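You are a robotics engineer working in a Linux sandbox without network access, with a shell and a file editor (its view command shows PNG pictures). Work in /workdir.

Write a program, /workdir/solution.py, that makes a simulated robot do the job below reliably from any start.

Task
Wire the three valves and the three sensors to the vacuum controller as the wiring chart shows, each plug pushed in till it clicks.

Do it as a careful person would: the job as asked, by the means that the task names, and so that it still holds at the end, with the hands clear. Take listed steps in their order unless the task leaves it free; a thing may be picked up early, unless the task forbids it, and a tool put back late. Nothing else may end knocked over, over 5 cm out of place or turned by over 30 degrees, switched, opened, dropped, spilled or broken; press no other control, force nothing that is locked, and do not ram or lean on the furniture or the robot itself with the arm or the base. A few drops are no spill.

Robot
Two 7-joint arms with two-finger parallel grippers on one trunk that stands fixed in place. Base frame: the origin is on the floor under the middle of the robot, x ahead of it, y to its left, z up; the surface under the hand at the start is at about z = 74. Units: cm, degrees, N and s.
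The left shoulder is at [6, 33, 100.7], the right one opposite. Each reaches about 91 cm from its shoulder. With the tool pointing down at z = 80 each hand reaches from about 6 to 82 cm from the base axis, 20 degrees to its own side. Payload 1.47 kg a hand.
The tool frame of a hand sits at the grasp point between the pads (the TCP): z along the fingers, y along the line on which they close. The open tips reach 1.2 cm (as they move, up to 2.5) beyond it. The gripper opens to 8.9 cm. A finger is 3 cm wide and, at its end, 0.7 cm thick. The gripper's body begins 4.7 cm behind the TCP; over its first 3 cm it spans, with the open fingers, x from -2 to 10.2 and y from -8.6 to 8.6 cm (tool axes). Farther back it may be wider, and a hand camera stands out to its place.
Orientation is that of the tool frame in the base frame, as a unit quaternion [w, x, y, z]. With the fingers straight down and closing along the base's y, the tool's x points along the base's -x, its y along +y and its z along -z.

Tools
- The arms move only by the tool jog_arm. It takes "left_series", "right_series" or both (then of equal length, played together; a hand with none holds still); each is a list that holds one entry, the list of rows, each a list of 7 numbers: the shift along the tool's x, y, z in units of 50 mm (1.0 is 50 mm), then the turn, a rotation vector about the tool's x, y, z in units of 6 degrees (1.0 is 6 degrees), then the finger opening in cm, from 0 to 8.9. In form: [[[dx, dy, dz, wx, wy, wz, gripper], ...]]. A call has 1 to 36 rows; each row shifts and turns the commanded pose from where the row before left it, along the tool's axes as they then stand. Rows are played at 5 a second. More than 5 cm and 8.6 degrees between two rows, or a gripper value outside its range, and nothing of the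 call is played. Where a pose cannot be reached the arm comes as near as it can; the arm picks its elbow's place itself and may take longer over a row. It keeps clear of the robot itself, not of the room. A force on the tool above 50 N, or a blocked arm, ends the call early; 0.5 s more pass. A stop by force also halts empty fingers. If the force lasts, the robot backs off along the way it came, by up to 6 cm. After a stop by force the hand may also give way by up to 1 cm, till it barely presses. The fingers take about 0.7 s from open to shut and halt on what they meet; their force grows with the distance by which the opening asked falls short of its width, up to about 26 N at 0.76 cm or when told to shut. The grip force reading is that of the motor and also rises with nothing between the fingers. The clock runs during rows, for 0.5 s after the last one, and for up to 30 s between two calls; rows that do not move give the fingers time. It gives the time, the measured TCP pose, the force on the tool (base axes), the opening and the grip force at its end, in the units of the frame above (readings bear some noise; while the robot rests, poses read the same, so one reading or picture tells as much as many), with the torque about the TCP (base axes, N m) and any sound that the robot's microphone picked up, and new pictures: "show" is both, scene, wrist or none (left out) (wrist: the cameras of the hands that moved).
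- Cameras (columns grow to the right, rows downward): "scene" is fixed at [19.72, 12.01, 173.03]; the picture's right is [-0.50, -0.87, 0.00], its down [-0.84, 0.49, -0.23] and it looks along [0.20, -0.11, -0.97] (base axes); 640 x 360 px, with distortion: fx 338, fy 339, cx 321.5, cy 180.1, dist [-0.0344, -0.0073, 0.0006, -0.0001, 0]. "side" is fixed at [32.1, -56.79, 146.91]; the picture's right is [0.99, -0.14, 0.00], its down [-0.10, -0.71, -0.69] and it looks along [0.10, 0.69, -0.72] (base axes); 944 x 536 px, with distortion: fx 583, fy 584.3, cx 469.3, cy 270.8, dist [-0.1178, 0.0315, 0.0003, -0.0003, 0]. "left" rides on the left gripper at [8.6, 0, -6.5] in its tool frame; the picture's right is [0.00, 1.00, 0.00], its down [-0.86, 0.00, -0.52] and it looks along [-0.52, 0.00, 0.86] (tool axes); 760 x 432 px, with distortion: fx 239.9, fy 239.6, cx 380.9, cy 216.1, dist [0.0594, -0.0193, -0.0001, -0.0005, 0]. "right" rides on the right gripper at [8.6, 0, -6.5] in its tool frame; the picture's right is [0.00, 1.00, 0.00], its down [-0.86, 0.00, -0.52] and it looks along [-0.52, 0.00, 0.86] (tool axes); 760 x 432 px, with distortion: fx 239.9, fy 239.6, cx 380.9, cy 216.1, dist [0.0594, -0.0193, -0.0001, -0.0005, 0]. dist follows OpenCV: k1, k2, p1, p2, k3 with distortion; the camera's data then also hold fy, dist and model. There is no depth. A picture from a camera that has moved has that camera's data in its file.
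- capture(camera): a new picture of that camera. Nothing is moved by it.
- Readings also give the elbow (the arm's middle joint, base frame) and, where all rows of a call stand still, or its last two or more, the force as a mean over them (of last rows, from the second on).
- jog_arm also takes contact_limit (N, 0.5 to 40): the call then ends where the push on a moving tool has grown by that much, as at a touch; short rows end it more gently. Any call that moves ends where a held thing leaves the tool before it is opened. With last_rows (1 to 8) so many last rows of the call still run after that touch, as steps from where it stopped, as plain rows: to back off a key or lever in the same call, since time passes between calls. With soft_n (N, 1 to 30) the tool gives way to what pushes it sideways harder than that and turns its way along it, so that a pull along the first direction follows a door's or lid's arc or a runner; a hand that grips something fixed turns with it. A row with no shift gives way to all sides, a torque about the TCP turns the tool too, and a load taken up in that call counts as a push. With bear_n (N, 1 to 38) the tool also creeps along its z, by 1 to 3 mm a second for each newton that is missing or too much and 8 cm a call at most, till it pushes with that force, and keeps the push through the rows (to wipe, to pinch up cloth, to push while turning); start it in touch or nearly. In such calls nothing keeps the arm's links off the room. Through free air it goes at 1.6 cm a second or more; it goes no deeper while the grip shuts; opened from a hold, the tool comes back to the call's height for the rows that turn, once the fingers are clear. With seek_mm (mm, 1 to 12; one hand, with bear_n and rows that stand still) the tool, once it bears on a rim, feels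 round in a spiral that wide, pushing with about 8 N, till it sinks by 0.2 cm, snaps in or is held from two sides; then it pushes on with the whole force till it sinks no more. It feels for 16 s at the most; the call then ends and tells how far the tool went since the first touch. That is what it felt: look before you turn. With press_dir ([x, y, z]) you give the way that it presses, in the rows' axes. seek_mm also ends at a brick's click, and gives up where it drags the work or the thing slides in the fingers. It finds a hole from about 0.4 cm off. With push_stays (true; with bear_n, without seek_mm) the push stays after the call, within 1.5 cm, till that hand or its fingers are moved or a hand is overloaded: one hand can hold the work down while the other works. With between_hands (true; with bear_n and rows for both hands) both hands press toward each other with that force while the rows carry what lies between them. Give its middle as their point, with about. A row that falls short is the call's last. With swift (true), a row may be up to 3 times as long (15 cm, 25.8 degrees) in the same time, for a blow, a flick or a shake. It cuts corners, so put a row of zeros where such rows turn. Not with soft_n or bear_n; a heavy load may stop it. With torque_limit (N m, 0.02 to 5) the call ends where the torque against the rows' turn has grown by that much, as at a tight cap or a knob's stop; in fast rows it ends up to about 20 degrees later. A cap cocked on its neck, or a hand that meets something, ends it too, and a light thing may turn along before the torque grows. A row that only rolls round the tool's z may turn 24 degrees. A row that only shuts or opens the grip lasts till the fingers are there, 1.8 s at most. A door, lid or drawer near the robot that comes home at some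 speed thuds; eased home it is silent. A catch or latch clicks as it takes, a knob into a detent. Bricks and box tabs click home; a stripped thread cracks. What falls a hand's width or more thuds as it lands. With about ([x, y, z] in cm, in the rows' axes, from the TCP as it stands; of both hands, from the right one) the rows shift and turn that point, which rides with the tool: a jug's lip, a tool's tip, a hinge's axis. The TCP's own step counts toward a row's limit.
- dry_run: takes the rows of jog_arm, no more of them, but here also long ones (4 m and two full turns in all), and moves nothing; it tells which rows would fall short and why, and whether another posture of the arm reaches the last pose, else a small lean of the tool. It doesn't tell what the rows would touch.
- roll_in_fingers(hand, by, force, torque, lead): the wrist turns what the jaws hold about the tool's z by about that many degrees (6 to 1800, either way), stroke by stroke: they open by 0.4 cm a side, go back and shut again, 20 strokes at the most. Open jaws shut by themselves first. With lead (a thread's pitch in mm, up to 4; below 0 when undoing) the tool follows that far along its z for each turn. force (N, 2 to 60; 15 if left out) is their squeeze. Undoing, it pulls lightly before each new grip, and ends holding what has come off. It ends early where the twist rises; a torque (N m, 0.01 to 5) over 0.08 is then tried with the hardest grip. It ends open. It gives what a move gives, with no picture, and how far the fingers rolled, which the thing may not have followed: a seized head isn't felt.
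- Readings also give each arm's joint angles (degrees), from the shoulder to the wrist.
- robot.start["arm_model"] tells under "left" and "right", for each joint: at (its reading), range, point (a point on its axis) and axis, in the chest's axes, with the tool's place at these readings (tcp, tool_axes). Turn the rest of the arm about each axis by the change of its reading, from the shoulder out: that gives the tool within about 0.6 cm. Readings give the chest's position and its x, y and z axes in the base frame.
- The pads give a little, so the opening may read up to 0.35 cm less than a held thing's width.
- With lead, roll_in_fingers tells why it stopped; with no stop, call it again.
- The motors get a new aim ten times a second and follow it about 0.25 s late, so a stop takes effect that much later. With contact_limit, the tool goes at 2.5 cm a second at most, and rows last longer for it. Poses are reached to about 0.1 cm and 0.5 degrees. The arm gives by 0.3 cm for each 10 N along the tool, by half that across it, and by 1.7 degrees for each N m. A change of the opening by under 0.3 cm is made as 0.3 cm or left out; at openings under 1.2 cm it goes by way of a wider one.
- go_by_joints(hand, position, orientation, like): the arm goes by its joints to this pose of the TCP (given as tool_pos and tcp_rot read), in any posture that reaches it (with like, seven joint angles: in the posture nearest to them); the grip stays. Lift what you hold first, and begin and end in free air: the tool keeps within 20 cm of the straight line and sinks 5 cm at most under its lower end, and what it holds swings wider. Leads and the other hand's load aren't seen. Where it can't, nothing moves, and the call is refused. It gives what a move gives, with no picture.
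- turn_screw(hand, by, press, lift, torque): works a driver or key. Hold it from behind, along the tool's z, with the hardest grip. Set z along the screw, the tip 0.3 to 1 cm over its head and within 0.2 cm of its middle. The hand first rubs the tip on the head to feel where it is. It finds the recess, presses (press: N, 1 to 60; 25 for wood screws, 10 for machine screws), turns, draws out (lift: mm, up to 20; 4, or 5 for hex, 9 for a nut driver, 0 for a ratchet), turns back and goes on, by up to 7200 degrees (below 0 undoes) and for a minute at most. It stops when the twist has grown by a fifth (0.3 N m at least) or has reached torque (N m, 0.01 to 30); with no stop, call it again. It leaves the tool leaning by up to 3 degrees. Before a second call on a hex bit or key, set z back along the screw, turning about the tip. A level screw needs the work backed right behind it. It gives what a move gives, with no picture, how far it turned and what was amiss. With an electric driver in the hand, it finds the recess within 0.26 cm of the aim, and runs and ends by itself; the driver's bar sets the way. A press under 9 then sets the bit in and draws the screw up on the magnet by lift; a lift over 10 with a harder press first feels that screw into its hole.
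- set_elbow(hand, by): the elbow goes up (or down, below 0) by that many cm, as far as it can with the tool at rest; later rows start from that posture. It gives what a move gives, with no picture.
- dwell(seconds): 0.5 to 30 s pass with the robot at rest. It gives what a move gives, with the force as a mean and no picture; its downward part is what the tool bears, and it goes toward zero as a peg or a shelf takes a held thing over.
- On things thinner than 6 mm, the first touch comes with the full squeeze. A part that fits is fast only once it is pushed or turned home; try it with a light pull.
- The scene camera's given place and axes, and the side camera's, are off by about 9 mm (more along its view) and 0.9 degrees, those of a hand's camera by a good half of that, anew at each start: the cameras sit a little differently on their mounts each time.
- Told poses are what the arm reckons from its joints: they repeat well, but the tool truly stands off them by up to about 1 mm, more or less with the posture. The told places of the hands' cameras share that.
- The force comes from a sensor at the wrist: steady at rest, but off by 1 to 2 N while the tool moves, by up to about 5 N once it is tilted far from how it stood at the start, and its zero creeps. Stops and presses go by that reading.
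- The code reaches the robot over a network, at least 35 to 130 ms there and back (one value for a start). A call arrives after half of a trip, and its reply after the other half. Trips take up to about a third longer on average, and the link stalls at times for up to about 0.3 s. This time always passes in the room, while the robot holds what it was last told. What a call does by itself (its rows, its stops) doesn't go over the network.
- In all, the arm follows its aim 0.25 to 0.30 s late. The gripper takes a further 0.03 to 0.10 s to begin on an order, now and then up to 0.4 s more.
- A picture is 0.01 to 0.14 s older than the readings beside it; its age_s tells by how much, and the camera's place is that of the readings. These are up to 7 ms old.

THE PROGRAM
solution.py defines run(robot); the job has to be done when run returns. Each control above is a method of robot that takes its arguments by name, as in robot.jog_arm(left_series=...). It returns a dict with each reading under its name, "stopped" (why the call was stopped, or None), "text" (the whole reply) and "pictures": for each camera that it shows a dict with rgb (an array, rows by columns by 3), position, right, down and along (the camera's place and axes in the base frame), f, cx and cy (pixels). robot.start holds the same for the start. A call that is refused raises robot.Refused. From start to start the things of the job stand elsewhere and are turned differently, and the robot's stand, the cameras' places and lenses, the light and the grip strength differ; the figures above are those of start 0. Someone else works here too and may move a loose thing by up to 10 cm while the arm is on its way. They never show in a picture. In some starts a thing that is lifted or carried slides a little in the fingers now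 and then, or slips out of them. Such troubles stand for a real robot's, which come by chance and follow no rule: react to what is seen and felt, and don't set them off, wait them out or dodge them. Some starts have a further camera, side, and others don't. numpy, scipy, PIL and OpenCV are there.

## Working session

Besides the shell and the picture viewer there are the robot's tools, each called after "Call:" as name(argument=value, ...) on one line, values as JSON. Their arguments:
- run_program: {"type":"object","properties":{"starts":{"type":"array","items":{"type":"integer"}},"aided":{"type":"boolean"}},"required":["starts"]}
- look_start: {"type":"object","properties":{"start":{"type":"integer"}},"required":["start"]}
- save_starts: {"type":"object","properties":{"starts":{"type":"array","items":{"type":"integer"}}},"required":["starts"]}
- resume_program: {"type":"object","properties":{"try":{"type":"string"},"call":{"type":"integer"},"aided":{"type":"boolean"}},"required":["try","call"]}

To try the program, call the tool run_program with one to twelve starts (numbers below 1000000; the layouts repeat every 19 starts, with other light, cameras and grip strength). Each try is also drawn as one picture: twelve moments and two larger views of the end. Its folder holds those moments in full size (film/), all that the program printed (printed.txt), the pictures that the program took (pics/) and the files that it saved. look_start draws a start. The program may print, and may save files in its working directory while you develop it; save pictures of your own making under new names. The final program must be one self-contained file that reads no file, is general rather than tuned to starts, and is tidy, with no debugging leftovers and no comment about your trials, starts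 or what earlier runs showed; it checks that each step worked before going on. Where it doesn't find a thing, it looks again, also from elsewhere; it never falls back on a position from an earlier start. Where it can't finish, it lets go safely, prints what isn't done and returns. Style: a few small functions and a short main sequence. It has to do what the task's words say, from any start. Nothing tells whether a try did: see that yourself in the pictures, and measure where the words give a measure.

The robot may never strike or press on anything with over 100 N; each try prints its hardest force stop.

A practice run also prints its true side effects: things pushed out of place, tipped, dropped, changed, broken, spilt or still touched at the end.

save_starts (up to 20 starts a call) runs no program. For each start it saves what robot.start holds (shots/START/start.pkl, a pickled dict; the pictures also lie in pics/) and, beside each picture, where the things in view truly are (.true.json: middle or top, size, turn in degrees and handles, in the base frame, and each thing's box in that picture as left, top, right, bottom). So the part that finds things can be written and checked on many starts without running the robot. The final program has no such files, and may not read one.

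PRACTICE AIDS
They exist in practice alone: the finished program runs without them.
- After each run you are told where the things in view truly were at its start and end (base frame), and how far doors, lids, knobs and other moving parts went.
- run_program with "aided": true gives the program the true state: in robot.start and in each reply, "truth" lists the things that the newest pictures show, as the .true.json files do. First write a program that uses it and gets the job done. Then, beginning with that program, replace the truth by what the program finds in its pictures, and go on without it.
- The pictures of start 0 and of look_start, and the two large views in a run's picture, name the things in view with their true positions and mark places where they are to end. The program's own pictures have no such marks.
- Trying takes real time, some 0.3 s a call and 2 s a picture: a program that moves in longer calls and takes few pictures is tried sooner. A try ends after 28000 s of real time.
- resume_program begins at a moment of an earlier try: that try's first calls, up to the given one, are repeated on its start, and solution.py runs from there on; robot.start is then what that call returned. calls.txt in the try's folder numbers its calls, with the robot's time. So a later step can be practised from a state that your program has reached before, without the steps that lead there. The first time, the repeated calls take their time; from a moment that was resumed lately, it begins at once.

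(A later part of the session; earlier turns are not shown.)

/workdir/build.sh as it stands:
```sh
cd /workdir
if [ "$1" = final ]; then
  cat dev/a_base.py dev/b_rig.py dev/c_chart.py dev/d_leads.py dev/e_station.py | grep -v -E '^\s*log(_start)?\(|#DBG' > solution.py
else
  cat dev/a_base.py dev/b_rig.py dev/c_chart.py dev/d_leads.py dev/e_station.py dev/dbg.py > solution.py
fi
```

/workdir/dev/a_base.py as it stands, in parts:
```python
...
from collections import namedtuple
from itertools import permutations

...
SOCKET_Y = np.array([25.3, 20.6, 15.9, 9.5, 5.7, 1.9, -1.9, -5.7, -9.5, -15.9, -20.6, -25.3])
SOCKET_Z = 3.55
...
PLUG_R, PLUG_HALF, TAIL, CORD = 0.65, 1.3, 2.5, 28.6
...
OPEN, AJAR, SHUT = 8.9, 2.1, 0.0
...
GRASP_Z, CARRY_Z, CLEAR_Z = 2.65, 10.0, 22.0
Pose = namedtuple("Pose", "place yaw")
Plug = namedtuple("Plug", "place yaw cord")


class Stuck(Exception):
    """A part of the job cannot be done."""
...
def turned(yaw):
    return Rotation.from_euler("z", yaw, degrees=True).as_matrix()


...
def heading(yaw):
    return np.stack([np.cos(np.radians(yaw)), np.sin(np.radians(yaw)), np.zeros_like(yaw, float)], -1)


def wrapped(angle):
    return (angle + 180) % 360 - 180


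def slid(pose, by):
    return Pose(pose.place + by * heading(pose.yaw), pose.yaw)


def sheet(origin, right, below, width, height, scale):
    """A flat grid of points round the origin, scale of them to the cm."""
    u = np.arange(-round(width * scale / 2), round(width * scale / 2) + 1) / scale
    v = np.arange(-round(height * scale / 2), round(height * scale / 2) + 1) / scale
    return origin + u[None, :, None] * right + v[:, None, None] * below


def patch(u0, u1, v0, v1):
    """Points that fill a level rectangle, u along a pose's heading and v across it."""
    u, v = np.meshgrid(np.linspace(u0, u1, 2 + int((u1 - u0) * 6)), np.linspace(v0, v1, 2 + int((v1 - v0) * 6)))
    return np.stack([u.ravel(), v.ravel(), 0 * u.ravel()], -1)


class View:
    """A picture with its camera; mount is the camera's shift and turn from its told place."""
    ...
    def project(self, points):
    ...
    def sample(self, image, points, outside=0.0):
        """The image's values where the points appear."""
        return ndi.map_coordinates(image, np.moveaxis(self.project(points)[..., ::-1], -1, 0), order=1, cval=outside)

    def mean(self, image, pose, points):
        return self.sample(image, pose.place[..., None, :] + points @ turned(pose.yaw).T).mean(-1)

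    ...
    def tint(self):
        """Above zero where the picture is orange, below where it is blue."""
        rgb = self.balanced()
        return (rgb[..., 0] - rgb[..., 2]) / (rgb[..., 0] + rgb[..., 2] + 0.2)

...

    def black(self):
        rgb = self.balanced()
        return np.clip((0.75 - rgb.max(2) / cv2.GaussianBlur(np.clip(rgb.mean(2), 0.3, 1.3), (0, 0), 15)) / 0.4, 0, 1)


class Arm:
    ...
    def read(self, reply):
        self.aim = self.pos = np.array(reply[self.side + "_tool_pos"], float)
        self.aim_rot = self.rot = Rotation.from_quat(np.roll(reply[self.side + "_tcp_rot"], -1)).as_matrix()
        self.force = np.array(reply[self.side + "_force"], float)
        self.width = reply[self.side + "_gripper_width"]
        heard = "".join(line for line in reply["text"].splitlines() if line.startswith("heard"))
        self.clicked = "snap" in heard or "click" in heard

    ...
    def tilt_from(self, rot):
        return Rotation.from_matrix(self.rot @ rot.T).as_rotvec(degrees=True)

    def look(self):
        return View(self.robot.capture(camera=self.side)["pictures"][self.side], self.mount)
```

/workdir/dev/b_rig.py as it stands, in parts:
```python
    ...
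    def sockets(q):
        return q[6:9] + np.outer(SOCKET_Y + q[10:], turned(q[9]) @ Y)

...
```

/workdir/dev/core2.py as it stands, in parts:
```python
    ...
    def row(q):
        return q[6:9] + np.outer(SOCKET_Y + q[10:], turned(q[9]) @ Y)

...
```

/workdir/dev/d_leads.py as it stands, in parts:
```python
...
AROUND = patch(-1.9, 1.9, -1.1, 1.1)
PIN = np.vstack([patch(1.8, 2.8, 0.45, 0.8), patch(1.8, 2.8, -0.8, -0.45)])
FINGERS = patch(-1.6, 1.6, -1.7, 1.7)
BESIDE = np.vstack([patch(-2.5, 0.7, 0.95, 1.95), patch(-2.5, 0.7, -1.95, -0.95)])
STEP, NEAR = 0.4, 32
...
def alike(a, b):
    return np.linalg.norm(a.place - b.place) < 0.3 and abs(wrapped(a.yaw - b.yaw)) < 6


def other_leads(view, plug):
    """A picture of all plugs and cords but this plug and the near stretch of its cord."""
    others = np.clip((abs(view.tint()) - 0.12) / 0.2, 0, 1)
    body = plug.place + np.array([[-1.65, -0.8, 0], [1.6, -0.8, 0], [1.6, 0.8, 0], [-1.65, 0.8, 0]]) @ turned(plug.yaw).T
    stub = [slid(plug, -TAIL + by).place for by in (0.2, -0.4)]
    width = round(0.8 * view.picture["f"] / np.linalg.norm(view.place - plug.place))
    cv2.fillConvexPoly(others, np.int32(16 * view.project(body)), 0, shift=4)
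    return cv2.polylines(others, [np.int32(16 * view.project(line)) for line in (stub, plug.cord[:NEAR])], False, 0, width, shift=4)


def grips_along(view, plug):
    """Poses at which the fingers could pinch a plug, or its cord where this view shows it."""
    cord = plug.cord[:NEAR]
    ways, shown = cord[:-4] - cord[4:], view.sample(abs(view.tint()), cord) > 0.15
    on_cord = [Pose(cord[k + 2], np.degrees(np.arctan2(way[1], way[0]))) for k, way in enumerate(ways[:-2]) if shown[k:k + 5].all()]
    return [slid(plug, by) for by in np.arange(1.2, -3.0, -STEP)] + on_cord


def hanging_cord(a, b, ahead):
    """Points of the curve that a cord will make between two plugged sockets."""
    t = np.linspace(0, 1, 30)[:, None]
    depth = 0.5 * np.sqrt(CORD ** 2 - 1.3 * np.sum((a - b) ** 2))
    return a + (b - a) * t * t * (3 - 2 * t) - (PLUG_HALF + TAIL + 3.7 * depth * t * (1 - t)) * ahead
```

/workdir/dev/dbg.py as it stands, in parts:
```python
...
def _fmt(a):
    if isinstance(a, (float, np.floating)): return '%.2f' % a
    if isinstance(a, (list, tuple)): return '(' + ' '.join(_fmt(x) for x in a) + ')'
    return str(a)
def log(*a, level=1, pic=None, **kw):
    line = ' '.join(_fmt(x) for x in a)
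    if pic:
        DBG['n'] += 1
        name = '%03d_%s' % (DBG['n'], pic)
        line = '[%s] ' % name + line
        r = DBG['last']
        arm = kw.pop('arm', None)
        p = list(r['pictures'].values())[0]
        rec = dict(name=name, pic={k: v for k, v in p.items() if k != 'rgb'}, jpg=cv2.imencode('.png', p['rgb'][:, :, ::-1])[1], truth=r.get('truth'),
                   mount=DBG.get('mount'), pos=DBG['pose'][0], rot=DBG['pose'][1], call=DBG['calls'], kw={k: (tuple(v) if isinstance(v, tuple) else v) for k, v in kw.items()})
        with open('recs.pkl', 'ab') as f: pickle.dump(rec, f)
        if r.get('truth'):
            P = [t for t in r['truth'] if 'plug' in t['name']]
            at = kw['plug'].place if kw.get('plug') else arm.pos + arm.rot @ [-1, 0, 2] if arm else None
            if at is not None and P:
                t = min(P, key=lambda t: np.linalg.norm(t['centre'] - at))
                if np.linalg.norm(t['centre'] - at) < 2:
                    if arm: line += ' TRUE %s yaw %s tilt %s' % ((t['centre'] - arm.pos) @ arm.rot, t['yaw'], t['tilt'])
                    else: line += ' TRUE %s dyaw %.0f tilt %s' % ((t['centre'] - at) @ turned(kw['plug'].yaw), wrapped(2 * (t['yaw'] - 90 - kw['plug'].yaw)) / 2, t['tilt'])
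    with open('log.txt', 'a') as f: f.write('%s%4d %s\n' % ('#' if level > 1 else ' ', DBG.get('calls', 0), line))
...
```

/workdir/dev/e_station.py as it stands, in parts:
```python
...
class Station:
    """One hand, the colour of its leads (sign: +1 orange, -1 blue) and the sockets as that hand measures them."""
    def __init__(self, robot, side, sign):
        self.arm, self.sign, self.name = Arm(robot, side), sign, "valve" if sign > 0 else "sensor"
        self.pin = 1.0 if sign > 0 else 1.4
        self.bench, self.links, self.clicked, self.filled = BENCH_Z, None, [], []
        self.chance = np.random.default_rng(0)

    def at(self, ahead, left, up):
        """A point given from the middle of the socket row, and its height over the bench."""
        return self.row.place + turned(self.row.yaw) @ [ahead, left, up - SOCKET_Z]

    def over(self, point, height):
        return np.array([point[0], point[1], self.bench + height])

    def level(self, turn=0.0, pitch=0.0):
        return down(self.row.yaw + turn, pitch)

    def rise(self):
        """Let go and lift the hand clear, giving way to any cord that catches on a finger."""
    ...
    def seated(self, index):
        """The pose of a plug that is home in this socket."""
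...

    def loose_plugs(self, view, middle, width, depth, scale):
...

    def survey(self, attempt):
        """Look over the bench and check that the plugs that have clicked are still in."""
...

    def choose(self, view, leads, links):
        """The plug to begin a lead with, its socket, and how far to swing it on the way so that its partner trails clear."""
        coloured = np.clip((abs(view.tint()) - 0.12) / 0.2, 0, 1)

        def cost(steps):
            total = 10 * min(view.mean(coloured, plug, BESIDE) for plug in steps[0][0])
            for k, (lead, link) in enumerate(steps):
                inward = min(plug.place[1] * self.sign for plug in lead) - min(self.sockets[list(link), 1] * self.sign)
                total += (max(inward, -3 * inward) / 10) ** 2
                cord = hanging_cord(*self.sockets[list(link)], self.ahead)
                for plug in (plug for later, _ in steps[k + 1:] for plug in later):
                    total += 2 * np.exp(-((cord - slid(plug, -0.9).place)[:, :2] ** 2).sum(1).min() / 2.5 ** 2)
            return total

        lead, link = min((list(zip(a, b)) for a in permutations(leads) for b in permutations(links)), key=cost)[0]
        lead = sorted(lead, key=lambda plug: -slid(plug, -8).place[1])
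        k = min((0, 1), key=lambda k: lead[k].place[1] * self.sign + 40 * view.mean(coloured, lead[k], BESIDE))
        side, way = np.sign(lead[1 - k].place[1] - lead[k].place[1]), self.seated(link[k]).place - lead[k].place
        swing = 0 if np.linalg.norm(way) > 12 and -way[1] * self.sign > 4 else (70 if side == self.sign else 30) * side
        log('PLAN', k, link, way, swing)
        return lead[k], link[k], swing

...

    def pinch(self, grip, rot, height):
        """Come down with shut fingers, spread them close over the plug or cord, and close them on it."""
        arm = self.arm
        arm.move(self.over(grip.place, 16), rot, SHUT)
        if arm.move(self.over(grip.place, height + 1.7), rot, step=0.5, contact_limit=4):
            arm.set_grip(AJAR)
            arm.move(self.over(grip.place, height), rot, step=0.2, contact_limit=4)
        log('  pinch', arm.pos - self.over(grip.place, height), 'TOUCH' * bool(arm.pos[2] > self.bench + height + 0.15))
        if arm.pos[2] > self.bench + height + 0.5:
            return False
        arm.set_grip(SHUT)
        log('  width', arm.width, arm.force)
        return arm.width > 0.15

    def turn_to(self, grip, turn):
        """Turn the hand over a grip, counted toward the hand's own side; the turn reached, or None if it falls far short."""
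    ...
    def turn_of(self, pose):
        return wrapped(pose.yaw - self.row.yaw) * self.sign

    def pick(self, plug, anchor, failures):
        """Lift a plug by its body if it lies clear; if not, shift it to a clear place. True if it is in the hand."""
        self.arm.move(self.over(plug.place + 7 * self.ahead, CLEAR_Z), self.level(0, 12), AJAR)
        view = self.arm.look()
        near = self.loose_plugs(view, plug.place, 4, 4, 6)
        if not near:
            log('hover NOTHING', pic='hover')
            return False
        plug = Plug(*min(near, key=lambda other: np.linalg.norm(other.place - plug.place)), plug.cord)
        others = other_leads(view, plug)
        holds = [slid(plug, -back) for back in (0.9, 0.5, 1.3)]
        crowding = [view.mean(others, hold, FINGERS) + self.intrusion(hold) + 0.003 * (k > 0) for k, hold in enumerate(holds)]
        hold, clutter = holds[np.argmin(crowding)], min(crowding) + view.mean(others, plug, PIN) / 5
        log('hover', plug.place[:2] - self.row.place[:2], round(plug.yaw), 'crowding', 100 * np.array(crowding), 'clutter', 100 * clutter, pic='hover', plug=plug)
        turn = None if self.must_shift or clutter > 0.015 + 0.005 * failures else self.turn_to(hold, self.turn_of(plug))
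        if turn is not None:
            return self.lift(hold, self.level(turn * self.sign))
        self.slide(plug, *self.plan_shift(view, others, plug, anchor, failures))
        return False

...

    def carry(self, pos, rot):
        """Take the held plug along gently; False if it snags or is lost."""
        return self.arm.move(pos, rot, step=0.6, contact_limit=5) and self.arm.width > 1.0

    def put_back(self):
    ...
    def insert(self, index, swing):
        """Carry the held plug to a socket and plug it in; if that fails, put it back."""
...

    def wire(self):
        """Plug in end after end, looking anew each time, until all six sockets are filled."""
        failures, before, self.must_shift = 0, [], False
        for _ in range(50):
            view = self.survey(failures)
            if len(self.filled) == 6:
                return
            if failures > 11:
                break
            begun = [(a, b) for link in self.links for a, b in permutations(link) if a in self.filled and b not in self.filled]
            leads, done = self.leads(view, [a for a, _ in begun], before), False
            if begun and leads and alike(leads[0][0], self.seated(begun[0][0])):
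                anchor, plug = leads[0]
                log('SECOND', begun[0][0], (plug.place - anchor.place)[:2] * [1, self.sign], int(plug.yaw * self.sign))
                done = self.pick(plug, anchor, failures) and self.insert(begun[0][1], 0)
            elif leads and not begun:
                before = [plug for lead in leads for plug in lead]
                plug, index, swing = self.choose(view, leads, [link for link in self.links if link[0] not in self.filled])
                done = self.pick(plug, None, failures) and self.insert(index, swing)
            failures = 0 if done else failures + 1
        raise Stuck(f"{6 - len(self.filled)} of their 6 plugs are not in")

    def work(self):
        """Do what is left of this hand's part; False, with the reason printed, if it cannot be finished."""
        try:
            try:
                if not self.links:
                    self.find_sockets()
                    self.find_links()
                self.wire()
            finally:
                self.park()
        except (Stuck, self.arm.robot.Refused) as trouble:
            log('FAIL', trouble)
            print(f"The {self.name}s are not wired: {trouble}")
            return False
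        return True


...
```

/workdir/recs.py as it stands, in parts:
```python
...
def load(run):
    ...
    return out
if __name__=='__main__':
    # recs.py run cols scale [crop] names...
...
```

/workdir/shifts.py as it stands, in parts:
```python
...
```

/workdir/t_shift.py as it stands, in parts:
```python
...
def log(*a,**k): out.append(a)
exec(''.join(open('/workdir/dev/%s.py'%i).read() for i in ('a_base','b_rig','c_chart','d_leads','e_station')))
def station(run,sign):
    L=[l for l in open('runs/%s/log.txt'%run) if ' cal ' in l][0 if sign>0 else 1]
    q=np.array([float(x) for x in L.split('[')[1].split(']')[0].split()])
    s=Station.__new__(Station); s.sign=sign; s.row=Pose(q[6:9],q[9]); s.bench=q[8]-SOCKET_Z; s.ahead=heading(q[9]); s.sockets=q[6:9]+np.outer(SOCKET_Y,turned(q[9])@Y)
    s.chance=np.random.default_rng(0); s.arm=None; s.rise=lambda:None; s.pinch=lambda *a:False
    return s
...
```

View /workdir/v/z.png

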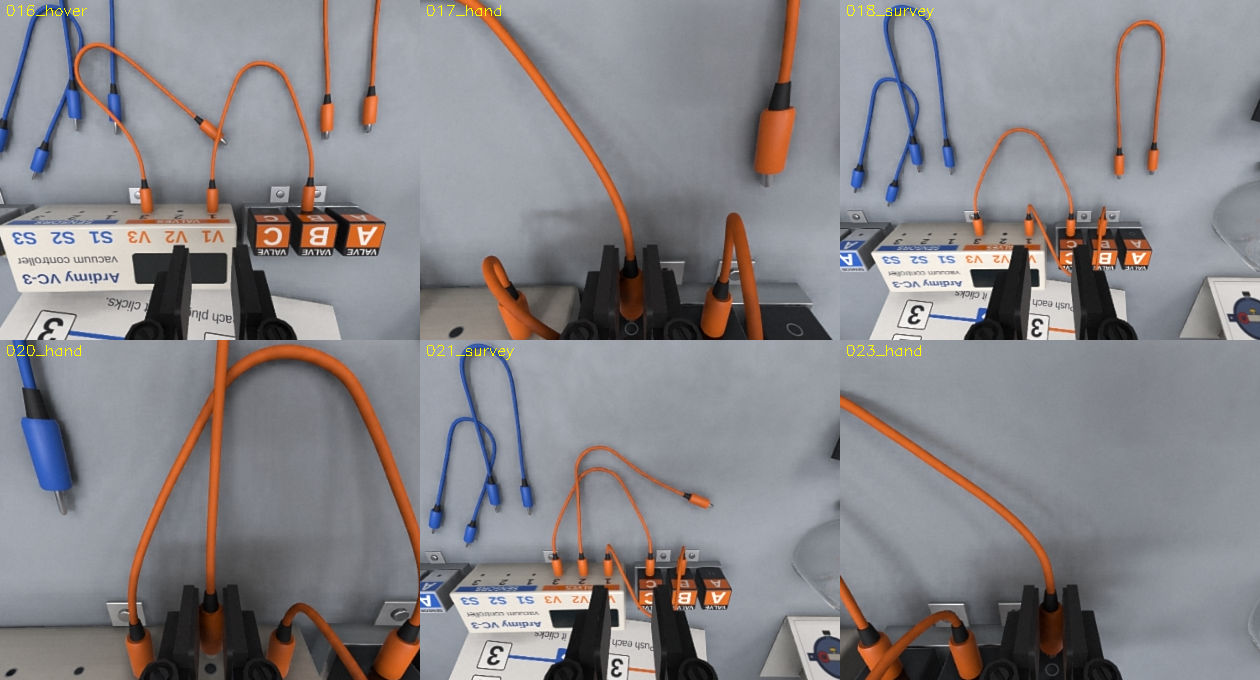

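```bash
cd /workdir
cat > ed.py <<'E'
def sub(f,a,b,n=1):
    s=open(f).read(); assert s.count(a)>=1,(f,a); open(f,'w').write(s.replace(a,b) if n==0 else s.replace(a,b,n))
def between(f,a,b,new):
    s=open(f).read(); i=s.index(a); j=s.index(b,i); open(f,'w').write(s[:i]+new+s[j:])
A,B,C,D,E=['/workdir/dev/%s.py'%n for n in ('a_base','b_rig','c_chart','d_leads','e_station')]
E
python3 - <<'E'
from ed import *
sub(A,'from itertools import permutations','from itertools import permutations, product')
sub(A,'Plug = namedtuple("Plug", "place yaw cord")\n','Plug = namedtuple("Plug", "place yaw cord")\nStep = namedtuple("Step", "plug socket swing cost taken landing cord")\n')
sub(D,'PIN = np.vstack([patch(1.8, 2.8, 0.45, 0.8), patch(1.8, 2.8, -0.8, -0.45)])','PIN = np.vstack([patch(1.7, 3.2, 0.45, 0.8), patch(1.7, 3.2, -0.8, -0.45)])')
sub(D,'def other_leads','''def curl(plug):
    """+1 if the lead's other leg runs on this plug's left, -1 if on its right."""
    ways = np.diff(plug.cord, axis=0)
    return -1 if np.cross(ways[:-1], ways[1:])[:, 2].sum() > 0 else 1


def nearness(points, others):
    """1 where some of the points and the others meet, seen from above, and 0 where they are well apart."""
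    return np.exp(-((np.reshape(points, (-1, 1, 3)) - others)[..., :2] ** 2).sum(-1).min() / 2.8 ** 2)


def other_leads''')
between(E,'    def choose(','    def pinch(','''    def first_step(self, lead, link, k):
        """What comes of beginning a lead with its plug k. Its partner stays behind, 8 to 16 cm to the side."""
        plug, side = lead[k], curl(lead[k])
        socket = link[side < 0 == 0] if False else link[int(side > 0)]
        apart = (lead[1 - k].place - self.sockets[socket])[1] * side
        cost = (max(apart - 8, 3 * (4 - apart), 0) / 12) ** 2 + 0.5 * (side != self.sign)
        swing = 0 if apart > 11 else (70 if side == self.sign else 30) * side
        landing = self.sockets[socket] - 9 * self.ahead + side * np.clip(apart, 8.5, 16) * Y
        taken = [slid(end, -by).place for end in lead for by in (0, 2)]
        return Step(plug, socket, swing, cost, taken, landing, hanging_cord(*self.sockets[list(link)], self.ahead))

    def choose(self, view, leads):
        """The step to go on with, so that few plugs come to lie under or against cords."""
        links = [link for link in self.links if link[0] not in self.filled]
        wired = [hanging_cord(*self.sockets[list(link)], self.ahead) for link in self.links if link not in links]
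        steps = {(a, b, k): self.first_step(lead, link, k) for a, lead in enumerate(leads) for b, link in enumerate(links) for k in (0, 1)}
        coloured = view.coloured()
        crowding = {key: 20 * view.mean(coloured, step.plug, BESIDE) for key, step in steps.items()}

        def cost(keys):
            plan = [steps[key] for key in keys]
            total = crowding[keys[0]] + sum(step.cost + sum(4 * nearness(step.landing, cord) for cord in wired) for step in plan)
            for step, later in combinations(plan, 2):
                total += 4 * nearness(later.landing, step.cord) + 3 * nearness(later.taken, step.cord) + 2 * nearness(step.landing, later.taken)
            return total

        orders = product(permutations(range(len(leads))), permutations(range(len(links))), product((0, 1), repeat=len(leads)))
        best = min((list(zip(*order)) for order in orders), key=cost)
        log('PLAN', [(steps[k].socket, int(steps[k].swing), (steps[k].plug.place - self.row.place)[:2].round(), round((steps[k].landing - self.row.place)[1])) for k in best], cost(best))
        return steps[best[0]]

    def intrusion(self, grip):
        """How deep the fingers would run into the plugs that stand out of the rig, or their linkage into the rig."""
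        def depth(points, length, width):
            along, across, _ = abs((np.array(points) - grip.place) @ turned(grip.yaw)).T
            return np.minimum(length - along, width - across).max()

        plugs = [self.sockets[i] - d * self.ahead for i in self.filled + [5] * (self.sign < 0) for d in (1.5, 2.5, 3.5)]
        face = [self.at(0, left, 0) for left in range(-28, 29)]
        return max(0, depth(face, 2.2, 7.0), depth(plugs + face, 2.4, 3.35))

''')
sub(E,'link[side < 0 == 0] if False else link[int(side > 0)]','link[int(side > 0)]')
sub(A,'import permutations, product','import combinations, permutations, product')
sub(A,'    def black(self):','''    def coloured(self):
        return np.clip((abs(self.tint()) - 0.12) / 0.2, 0, 1)

    def black(self):''')
sub(D,'others = np.clip((abs(view.tint()) - 0.12) / 0.2, 0, 1)','others = view.coloured()')
between(E,'    def pick(','    def carry(','''    def pick(self, plug, anchored):
        """Lift a plug by its body if it lies clear; if not, shift it to a clear place. True if it is in the hand."""
        self.arm.move(self.over(plug.place + 7 * self.ahead, CLEAR_Z), self.level(0, 12), AJAR)
        view = self.arm.look()
        near = self.loose_plugs(view, plug.place, 4, 4, 6)
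        if not near:
            log('hover NOTHING', pic='hover')
            return False
        plug = Plug(*min(near, key=lambda other: np.linalg.norm(other.place - plug.place)), plug.cord)
        others = other_leads(view, plug)
        holds = [slid(plug, -back) for back in (0.9, 0.5, 1.3)]
        crowding = [view.mean(others, hold, FINGERS) + self.intrusion(hold) + 0.003 * (k > 0) for k, hold in enumerate(holds)]
        hold, clear = holds[np.argmin(crowding)], min(crowding) < 0.015 + 0.005 * len(self.tried) and not self.must_shift
        log('hover', plug.place[:2] - self.row.place[:2], round(plug.yaw), 'crowding', 100 * np.array(crowding), 'pin', 100 * view.mean(others, plug, PIN), pic='hover', plug=plug)
        turn = self.turn_to(hold, self.turn_of(plug)) if clear else None
        if turn is not None:
            return self.lift(hold, self.level(turn * self.sign), view.mean(others, plug, PIN) > 0.04)
        self.slide(*self.plan_shift(view, others, plug, self.bends(plug) if anchored else self.slides(plug)))
        return False

    def lift(self, hold, rot, covered):
        """Grasp a plug and raise it; one whose pin is covered by a cord is drawn back first."""
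        arm = self.arm
        if not (self.pinch(hold, rot, GRASP_Z) and 1.1 < arm.width < 1.45):
            log('  BADGRASP')
            self.must_shift = True
            self.rise()
            return False
        self.drop, self.source = arm.pos[2] - self.bench - PLUG_R, (arm.pos, rot)
        drawn = not covered or self.carry(arm.pos + 0.3 * Z - 2.5 * heading(hold.yaw), rot)
        if drawn and self.carry(self.over(arm.pos, CARRY_Z), rot):
            return True
        log('  LIFT STOPPED', arm.pos[2] - self.bench, arm.force, arm.width)
        self.put_back()
        return False

    def slides(self, plug):
        """(goal, cost, pivot, spin, shift) of the ways to move a plug of a loose lead; one that points far off is turned too."""
        spin = 0 if -35 < self.turn_of(plug) < 110 else -self.sign * np.clip(self.turn_of(plug), -70, 70)
        shifts = [shift for shift in sheet(np.zeros(3), X, Y, 24, 24, 0.7).reshape(-1, 3) if np.linalg.norm(shift) > 3]
        return [(Pose(plug.place + shift, plug.yaw + spin), 0.02 * np.linalg.norm(shift), plug.place, spin, shift) for shift in shifts]

    def bends(self, plug):
        """The same for a lead that is plugged in at its other end: its free leg turns about the cord's bend.

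        The cord springs back, most of all when its bend is tightened, so the hand turns it further.
        """
        pivot, opening, ways = plug.cord[30], -curl(plug), []
        for angle in (*range(-45, -14, 5), *range(15, 101, 5)):
            goal = Pose(pivot + turned(angle * opening) @ (plug.place - pivot), plug.yaw + angle * opening)
            spin = (angle + (5 if angle > 0 else -25) + 3 * np.sign(angle) * len(self.tried)) * opening
            ways.append((goal, 0.004 * abs(spin) + 0.5 * (angle < 0), pivot, spin, np.zeros(3)))
        return ways

    def plan_shift(self, view, others, plug, ways):
        """The grip, its height, and the hand's move and spin that take a plug to a clear place by one of the ways."""
        places = sheet(plug.place, Y, X, 56, 56, 4)
        room = ndi.distance_transform_edt(view.sample(ndi.maximum_filter(others, 2), places, 1.0) < 0.5) / 4

        def lack(points, needed):
            found = ndi.map_coordinates(room, 4 * (np.reshape(points, (-1, 3)) - places[0, 0])[:, :2].T, order=1)
            return max(needed - found.min(), 0)

        def goal_cost(goal):
            ahead, left, _ = (goal.place - self.row.place) @ turned(self.row.yaw)
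            turn = self.turn_of(goal)
            excess = ahead + 8, -21 - ahead, abs(left) - 30, -left * self.sign, (-45 - turn) / 20, (turn - 130) / 20
            return 0.5 * lack(slid(goal, -0.3).place, 4) + np.maximum(excess, 0).sum()

        ways = sorted(((cost + goal_cost(goal), *way) for goal, cost, *way in ways), key=lambda way: way[0])[:60]
        plans = []
        for grip in grips_along(view, plug):
            clutter, off = view.mean(others, grip, FINGERS), np.linalg.norm(grip.place - slid(plug, -0.5).place)
            grip_cost = 15 * clutter + 3 * self.intrusion(grip) + 0.04 * off + 0.5 * sum(nearness(grip.place, p) for p in self.tried)
            for cost, pivot, spin, shift in ways:
                move = pivot + turned(spin) @ (grip.place - pivot) + shift - grip.place
                path_cost = 0.3 * lack(grip.place + np.outer(np.linspace(0.2, 1, 12), move), 2.2)
                plans.append((cost + grip_cost + path_cost, grip, GRASP_Z + 0.3 * (off < 1.8 and clutter > 0.01), move, spin))
        log('  SHIFT', *[('grip %.1f' % np.linalg.norm(p[1].place - plug.place), 'move', p[3][:2], 'spin', int(p[4]), 'cost', p[0], 'clutter', 100 * view.mean(others, p[1], FINGERS)) for p in [min(plans, key=lambda plan: plan[0])]][0])
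        return min(plans, key=lambda plan: plan[0])[1:]

    def slide(self, grip, height, move, spin):
        """Pinch a plug or its cord, with the hand whichever way round leaves the wrist room, and slide it over the bench."""
        arm, spin = self.arm, spin * self.sign
        turns = self.turn_of(grip), wrapped(self.turn_of(grip) + 180)
        for turn in sorted(turns, key=lambda turn: not -50 < turn + spin < 170):
            turn = self.turn_to(grip, turn)
            if turn is not None:
                break
        if turn is not None and self.pinch(grip, self.level(turn * self.sign), height):
            start = self.over(arm.pos, GRASP_Z + 0.6)
            arm.move(start, arm.rot, step=0.3, contact_limit=4)
            arm.move(start + move, self.level(min(turn + spin, 170) * self.sign), step=0.35, contact_limit=3.5)
            log('  shifted', arm.pos - start, turn, spin, arm.tilt_from(self.level(turn * self.sign))[2] * self.sign, arm.width, arm.force)
        self.tried.append(grip.place)
        self.must_shift = False
        self.rise()

''')
between(E,'    def wire(','    def work(','''    def wire(self):
        """Plug in end after end, looking anew each time, until all six sockets are filled."""
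        failures, before = 0, []
        for _ in range(50):
            view = self.survey(failures)
            if len(self.filled) == 6:
                return
            if failures > 13:
                break
            begun = [(a, b) for link in self.links for a, b in permutations(link) if a in self.filled and b not in self.filled]
            leads, done = self.leads(view, [a for a, _ in begun], before), False
            if begun and leads and alike(leads[0][0], self.seated(begun[0][0])):
                log('SECOND', begun[0][0], (leads[0][1].place - self.row.place)[:2].round(), int(leads[0][1].yaw))
                done = self.pick(leads[0][1], True) and self.insert(begun[0][1], 0)
            elif leads and not begun:
                before, step = [plug for lead in leads for plug in lead], self.choose(view, leads)
                done = self.pick(step.plug, False) and self.insert(step.socket, step.swing)
            failures, self.tried = (0, []) if done else (failures + 1, self.tried)
        raise Stuck(f"{6 - len(self.filled)} of their 6 plugs are not in")

''')
sub(E,"        self.chance = np.random.default_rng(0)\n","        self.tried, self.must_shift, self.chance = [], False, np.random.default_rng(0)\n")
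E
sh build.sh && cat > t_plan.py <<'E'
import pickle,numpy as np,time,sys,glob
from recs import load
np.set_printoptions(precision=1, suppress=True, linewidth=250)
out=[]
def log(*a,**k): out.append(a)
exec(''.join(open('/workdir/dev/%s.py'%i).read() for i in ('a_base','b_rig','c_chart','d_leads','e_station')))
exec(open('dev/dbg.py').read().split('def log(')[0].split('DBG =')[1].split('\n',1)[1])
def station(run,sign):
    L=[l for l in open('runs/%s/log.txt'%run) if ' cal ' in l][0 if sign>0 else 1]
    q=np.array([float(x) for x in L.split('[')[1].split(']')[0].split()])
    s=Station.__new__(Station); s.sign=sign; s.row=Pose(q[6:9],q[9]); s.bench=q[8]-SOCKET_Z; s.ahead=heading(q[9]); s.sockets=q[6:9]+np.outer(SOCKET_Y,turned(q[9])@Y)
    s.tried=[]; s.links=[(0,4),(1,3),(2,5)] if sign>0 else [(7,9),(6,10),(8,11)]; s.filled=[]
    return s
if __name__=='__main__':
  for d in sorted(glob.glob('runs/013_*')):
    run=d[5:]; R=load(run)
    for sign,k in zip((1,-1),[i for i,r in enumerate(R) if 'chart' in r['name']]):
        r=R[k+1]; s=station(run,sign); view=View(r['pic'],r['mount']); out.clear(); t=time.time()
        L=s.leads(view,[],[]); s.choose(view,L)
        print(run[4:],[[curl(p) for p in l] for l in L] if any(curl(a)==curl(b) for a,b in L) else '',_fmt([o for o in out if o[0]=='PLAN'][0][1:]).replace('.',''),round(time.time()-t,1))
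E
python3 t_plan.py
```

```text
start1  (((3 70 [-8 10] 18) (0 -30 [-7 29] 17) (2 0 [-11   5] 1)) 443) 2.1
start1  (((7 0 [ -9 -12] -17) (6 -70 [-4 -3] -10) (8 0 [-20 -18] -23)) 429) 2.3
start11  (((3 70 [-8 13] 18) (2 0 [-8  7] 3) (4 0 [-16  19] 22)) 708) 2.2
start11  (((7 0 [-13 -12] -17) (6 -70 [-9 -9] -10) (8 0 [ -8 -27] -25)) 500) 2.1
start16  (((3 70 [-13  12] 18) (2 0 [-10   7] 3) (4 0 [-11  24] 22)) 659) 2.0
start16  (((7 -70 [-16 -12] -16) (6 -70 [-12  -2] -10) (8 0 [ -7 -22] -25)) 542) 1.7
start2  (((3 70 [-12  12] 18) (0 -30 [-11  27] 17) (2 0 [-13   8] 3)) 615) 2.1
start2  (((7 -70 [ -6 -11] -15) (6 -70 [-11  -1] -10) (8 0 [-12 -21] -25)) 429) 2.0
start4  (((3 70 [-8 13] 18) (0 -30 [-9 29] 17) (2 0 [-13   6] 2)) 416) 2.1
start4  (((7 0 [-16 -13] -18) (6 -70 [-13  -2] -10) (8 0 [ -6 -27] -25)) 423) 2.0
start8  (((3 70 [-10  13] 18) (2 0 [-9  6] 2) (4 0 [-9 24] 22)) 618) 2.0
start8  (((7 -70 [ -9 -13] -17) (6 -70 [-11  -3] -10) (8 0 [-17 -22] -26)) 303) 2.0
```

```bash
cd /workdir && python3 - <<'E'
from ed import *
sub(E,'''        cost = (max(apart - 8, 3 * (4 - apart), 0) / 12) ** 2 + 0.5 * (side != self.sign)
        swing = 0 if apart > 11 else (70 if side == self.sign else 30) * side
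''','''        swing = 0 if apart > 11 else (70 if side == self.sign else 30) * side
        cost = (max(apart - 8, 3 * (4 - apart), 0) / 14) ** 2 + (side != self.sign) * (2.0 if swing else 0.3)
''')
E
sh build.sh; python3 t_plan.py | cut -c1-100 | head -12; cat > t_shift.py <<'E'
exec(open('t_plan.py').read().split("if __name__")[0])
ims=[]
for run,num,sign,anch,filled in [('013_start11',12,1,1,[1,3,5]),('013_start11',14,1,1,[1,3,5]),('013_start11',63,-1,1,[6,7,9,10,11]),('013_start1',46,-1,1,[8,11,6]),('013_start2',16,1,1,[1,3,5]),('013_start11',52,-1,0,[6,7,9,10]),('013_start11',54,-1,0,[6,7,9,10]),('013_start4',22,1,1,[0,2,3,4,5])]:
    r=min([r for r in load(run) if 'hover' in r['name']],key=lambda r:abs(int(r['name'][:3])-num))
    s=station(run,sign); s.filled=filled; view=View(r['pic'],r['mount']); plug=Plug(*r['kw']['plug'])
    im=cv2.resize(np.ascontiguousarray(r['pic']['rgb'][:,:,::-1]),None,fx=1.5,fy=1.5,interpolation=cv2.INTER_CUBIC)
    P=lambda p:np.int32(view.project(p)*1.5+.25)
    t=time.time(); out.clear()
    others=other_leads(view,plug)
    g,h,m,spin=s.plan_shift(view,others,plug,s.bends(plug) if anch else s.slides(plug)); print(run,r['name'],_fmt(out[-1]),round(time.time()-t,1))
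    box=lambda g:P(g.place+np.array([[-1.5,-1.7,0],[1.5,-1.7,0],[1.5,1.7,0],[-1.5,1.7,0]])@turned(g.yaw).T)
    cv2.polylines(im,[box(g),box(Pose(g.place+m,g.yaw+spin))],True,(0,0,255),1)
    cv2.polylines(im,[P(plug.cord[:NEAR]),P(g.place+m+(np.vstack([slid(plug,1.3).place,plug.cord[:20]])-g.place)@turned(spin).T)],False,(0,255,0),1)
    ims.append(im[0:380,340:800])
cv2.imwrite('v/z.png',np.vstack([np.hstack(ims[i:i+4]) for i in (0,4)]))
E
python3 t_shift.py
```

```text
start1  (((3 70 [-8 10] 18) (2 0 [-11   5] 1) (4 0 [-7 25] 22)) 507) 1.8
start1  (((7 0 [ -9 -12] -17) (6 -70 [-4 -3] -10) (8 0 [-20 -18] -23)) 422) 1.7
start11  (((3 70 [-8 13] 18) (2 0 [-8  7] 3) (4 0 [-16  19] 22)) 666) 2.2
start11  (((7 0 [-13 -12] -17) (6 -70 [-9 -9] -10) (8 0 [ -8 -27] -25)) 465) 1.7
start16  (((3 70 [-13  12] 18) (2 0 [-10   7] 3) (4 0 [-11  24] 22)) 595) 2.2
start16  (((7 -70 [-16 -12] -16) (6 -70 [-12  -2] -10) (8 0 [ -7 -22] -25)) 527) 1.8
start2  (((3 70 [-12  12] 18) (2 0 [-13   8] 3) (4 0 [-10  23] 22)) 640) 2.1
start2  (((7 -70 [ -6 -11] -15) (6 -70 [-11  -1] -10) (8 0 [-12 -21] -25)) 418) 1.9
start4  (((3 70 [-8 13] 18) (2 0 [-13   6] 2) (4 0 [-11  25] 22)) 484) 1.7
start4  (((7 0 [-16 -13] -18) (6 -70 [-13  -2] -10) (8 0 [ -6 -27] -25)) 385) 1.8
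start8  (((3 70 [-10  13] 18) (2 0 [-9  6] 2) (4 0 [-9 24] 22)) 560) 2.1
start8  (((7 -70 [ -9 -13] -17) (6 -70 [-11  -3] -10) (8 0 [-17 -22] -26)) 287) 1.7
013_start11 012_hover (  SHIFT grip 4.4 move [-5.   3.1] spin 35 cost 1.59 clutter 0.00) 0.1
013_start11 014_hover (  SHIFT grip 7.7 move [-2.5  2.6] spin 35 cost 0.43 clutter 0.00) 0.1
013_start11 063_hover (  SHIFT grip 10.6 move [-2.9  4.7] spin 105 cost 2.53 clutter 0.00) 0.1
013_start1 046_hover (  SHIFT grip 5.1 move [-3.4 -4.2] spin -35 cost 1.39 clutter 0.00) 0.1
013_start2 016_hover (  SHIFT grip 1.6 move [-8.5  2. ] spin 40 cost 1.16 clutter 0.24) 0.1
013_start11 052_hover (  SHIFT grip 7.2 move [-4.  -4.5] spin -50 cost 0.47 clutter 0.03) 0.1
013_start11 054_hover (  SHIFT grip 10.7 move [ 2.9 -7.1] spin 0 cost 0.69 clutter 0.30) 0.1
013_start4 022_hover (  SHIFT grip 1.2 move [-4.8  2.5] spin 20 cost 0.15 clutter 0.01) 0.1
```

View /workdir/v/z.png

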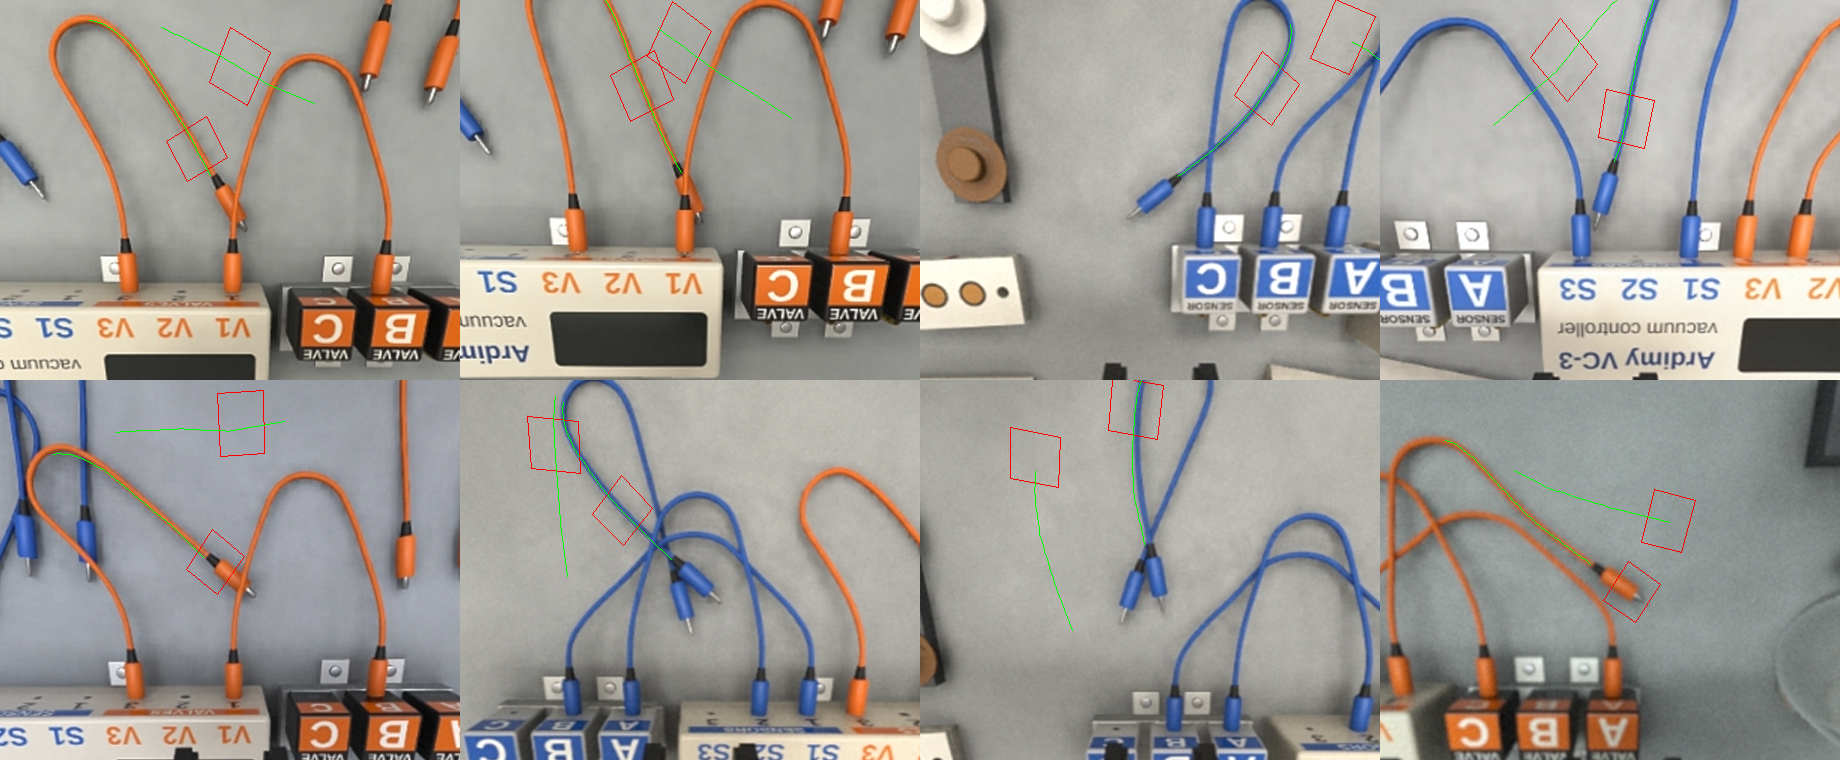

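```bash
cd /workdir && python3 - <<'E'
from ed import *
sub(E,'places, 1.0) < 0.5) / 4','places) < 0.5) / 4')
E
sh build.sh; python3 t_shift.py
```

```text
013_start11 012_hover (  SHIFT grip 3.6 move [-11.7   3.1] spin 70 cost 0.41 clutter 0.00) 0.1
013_start11 014_hover (  SHIFT grip 7.7 move [-2.5  2.6] spin 35 cost 0.43 clutter 0.00) 0.1
013_start11 063_hover (  SHIFT grip 10.6 move [-2.9  4.7] spin 105 cost 2.49 clutter 0.00) 0.1
013_start1 046_hover (  SHIFT grip 2.4 move [-12.9  -7.4] spin -80 cost 0.40 clutter 0.00) 0.1
013_start2 016_hover (  SHIFT grip 1.6 move [-10.7   1.5] spin 50 cost 0.41 clutter 0.24) 0.1
013_start11 052_hover (  SHIFT grip 7.2 move [-4.  -4.5] spin -50 cost 0.47 clutter 0.03) 0.1
013_start11 054_hover (  SHIFT grip 11.1 move [-1.4 -5.7] spin 0 cost 0.56 clutter 0.14) 0.1
013_start4 022_hover (  SHIFT grip 1.2 move [-4.8  2.5] spin 20 cost 0.15 clutter 0.01) 0.1
```

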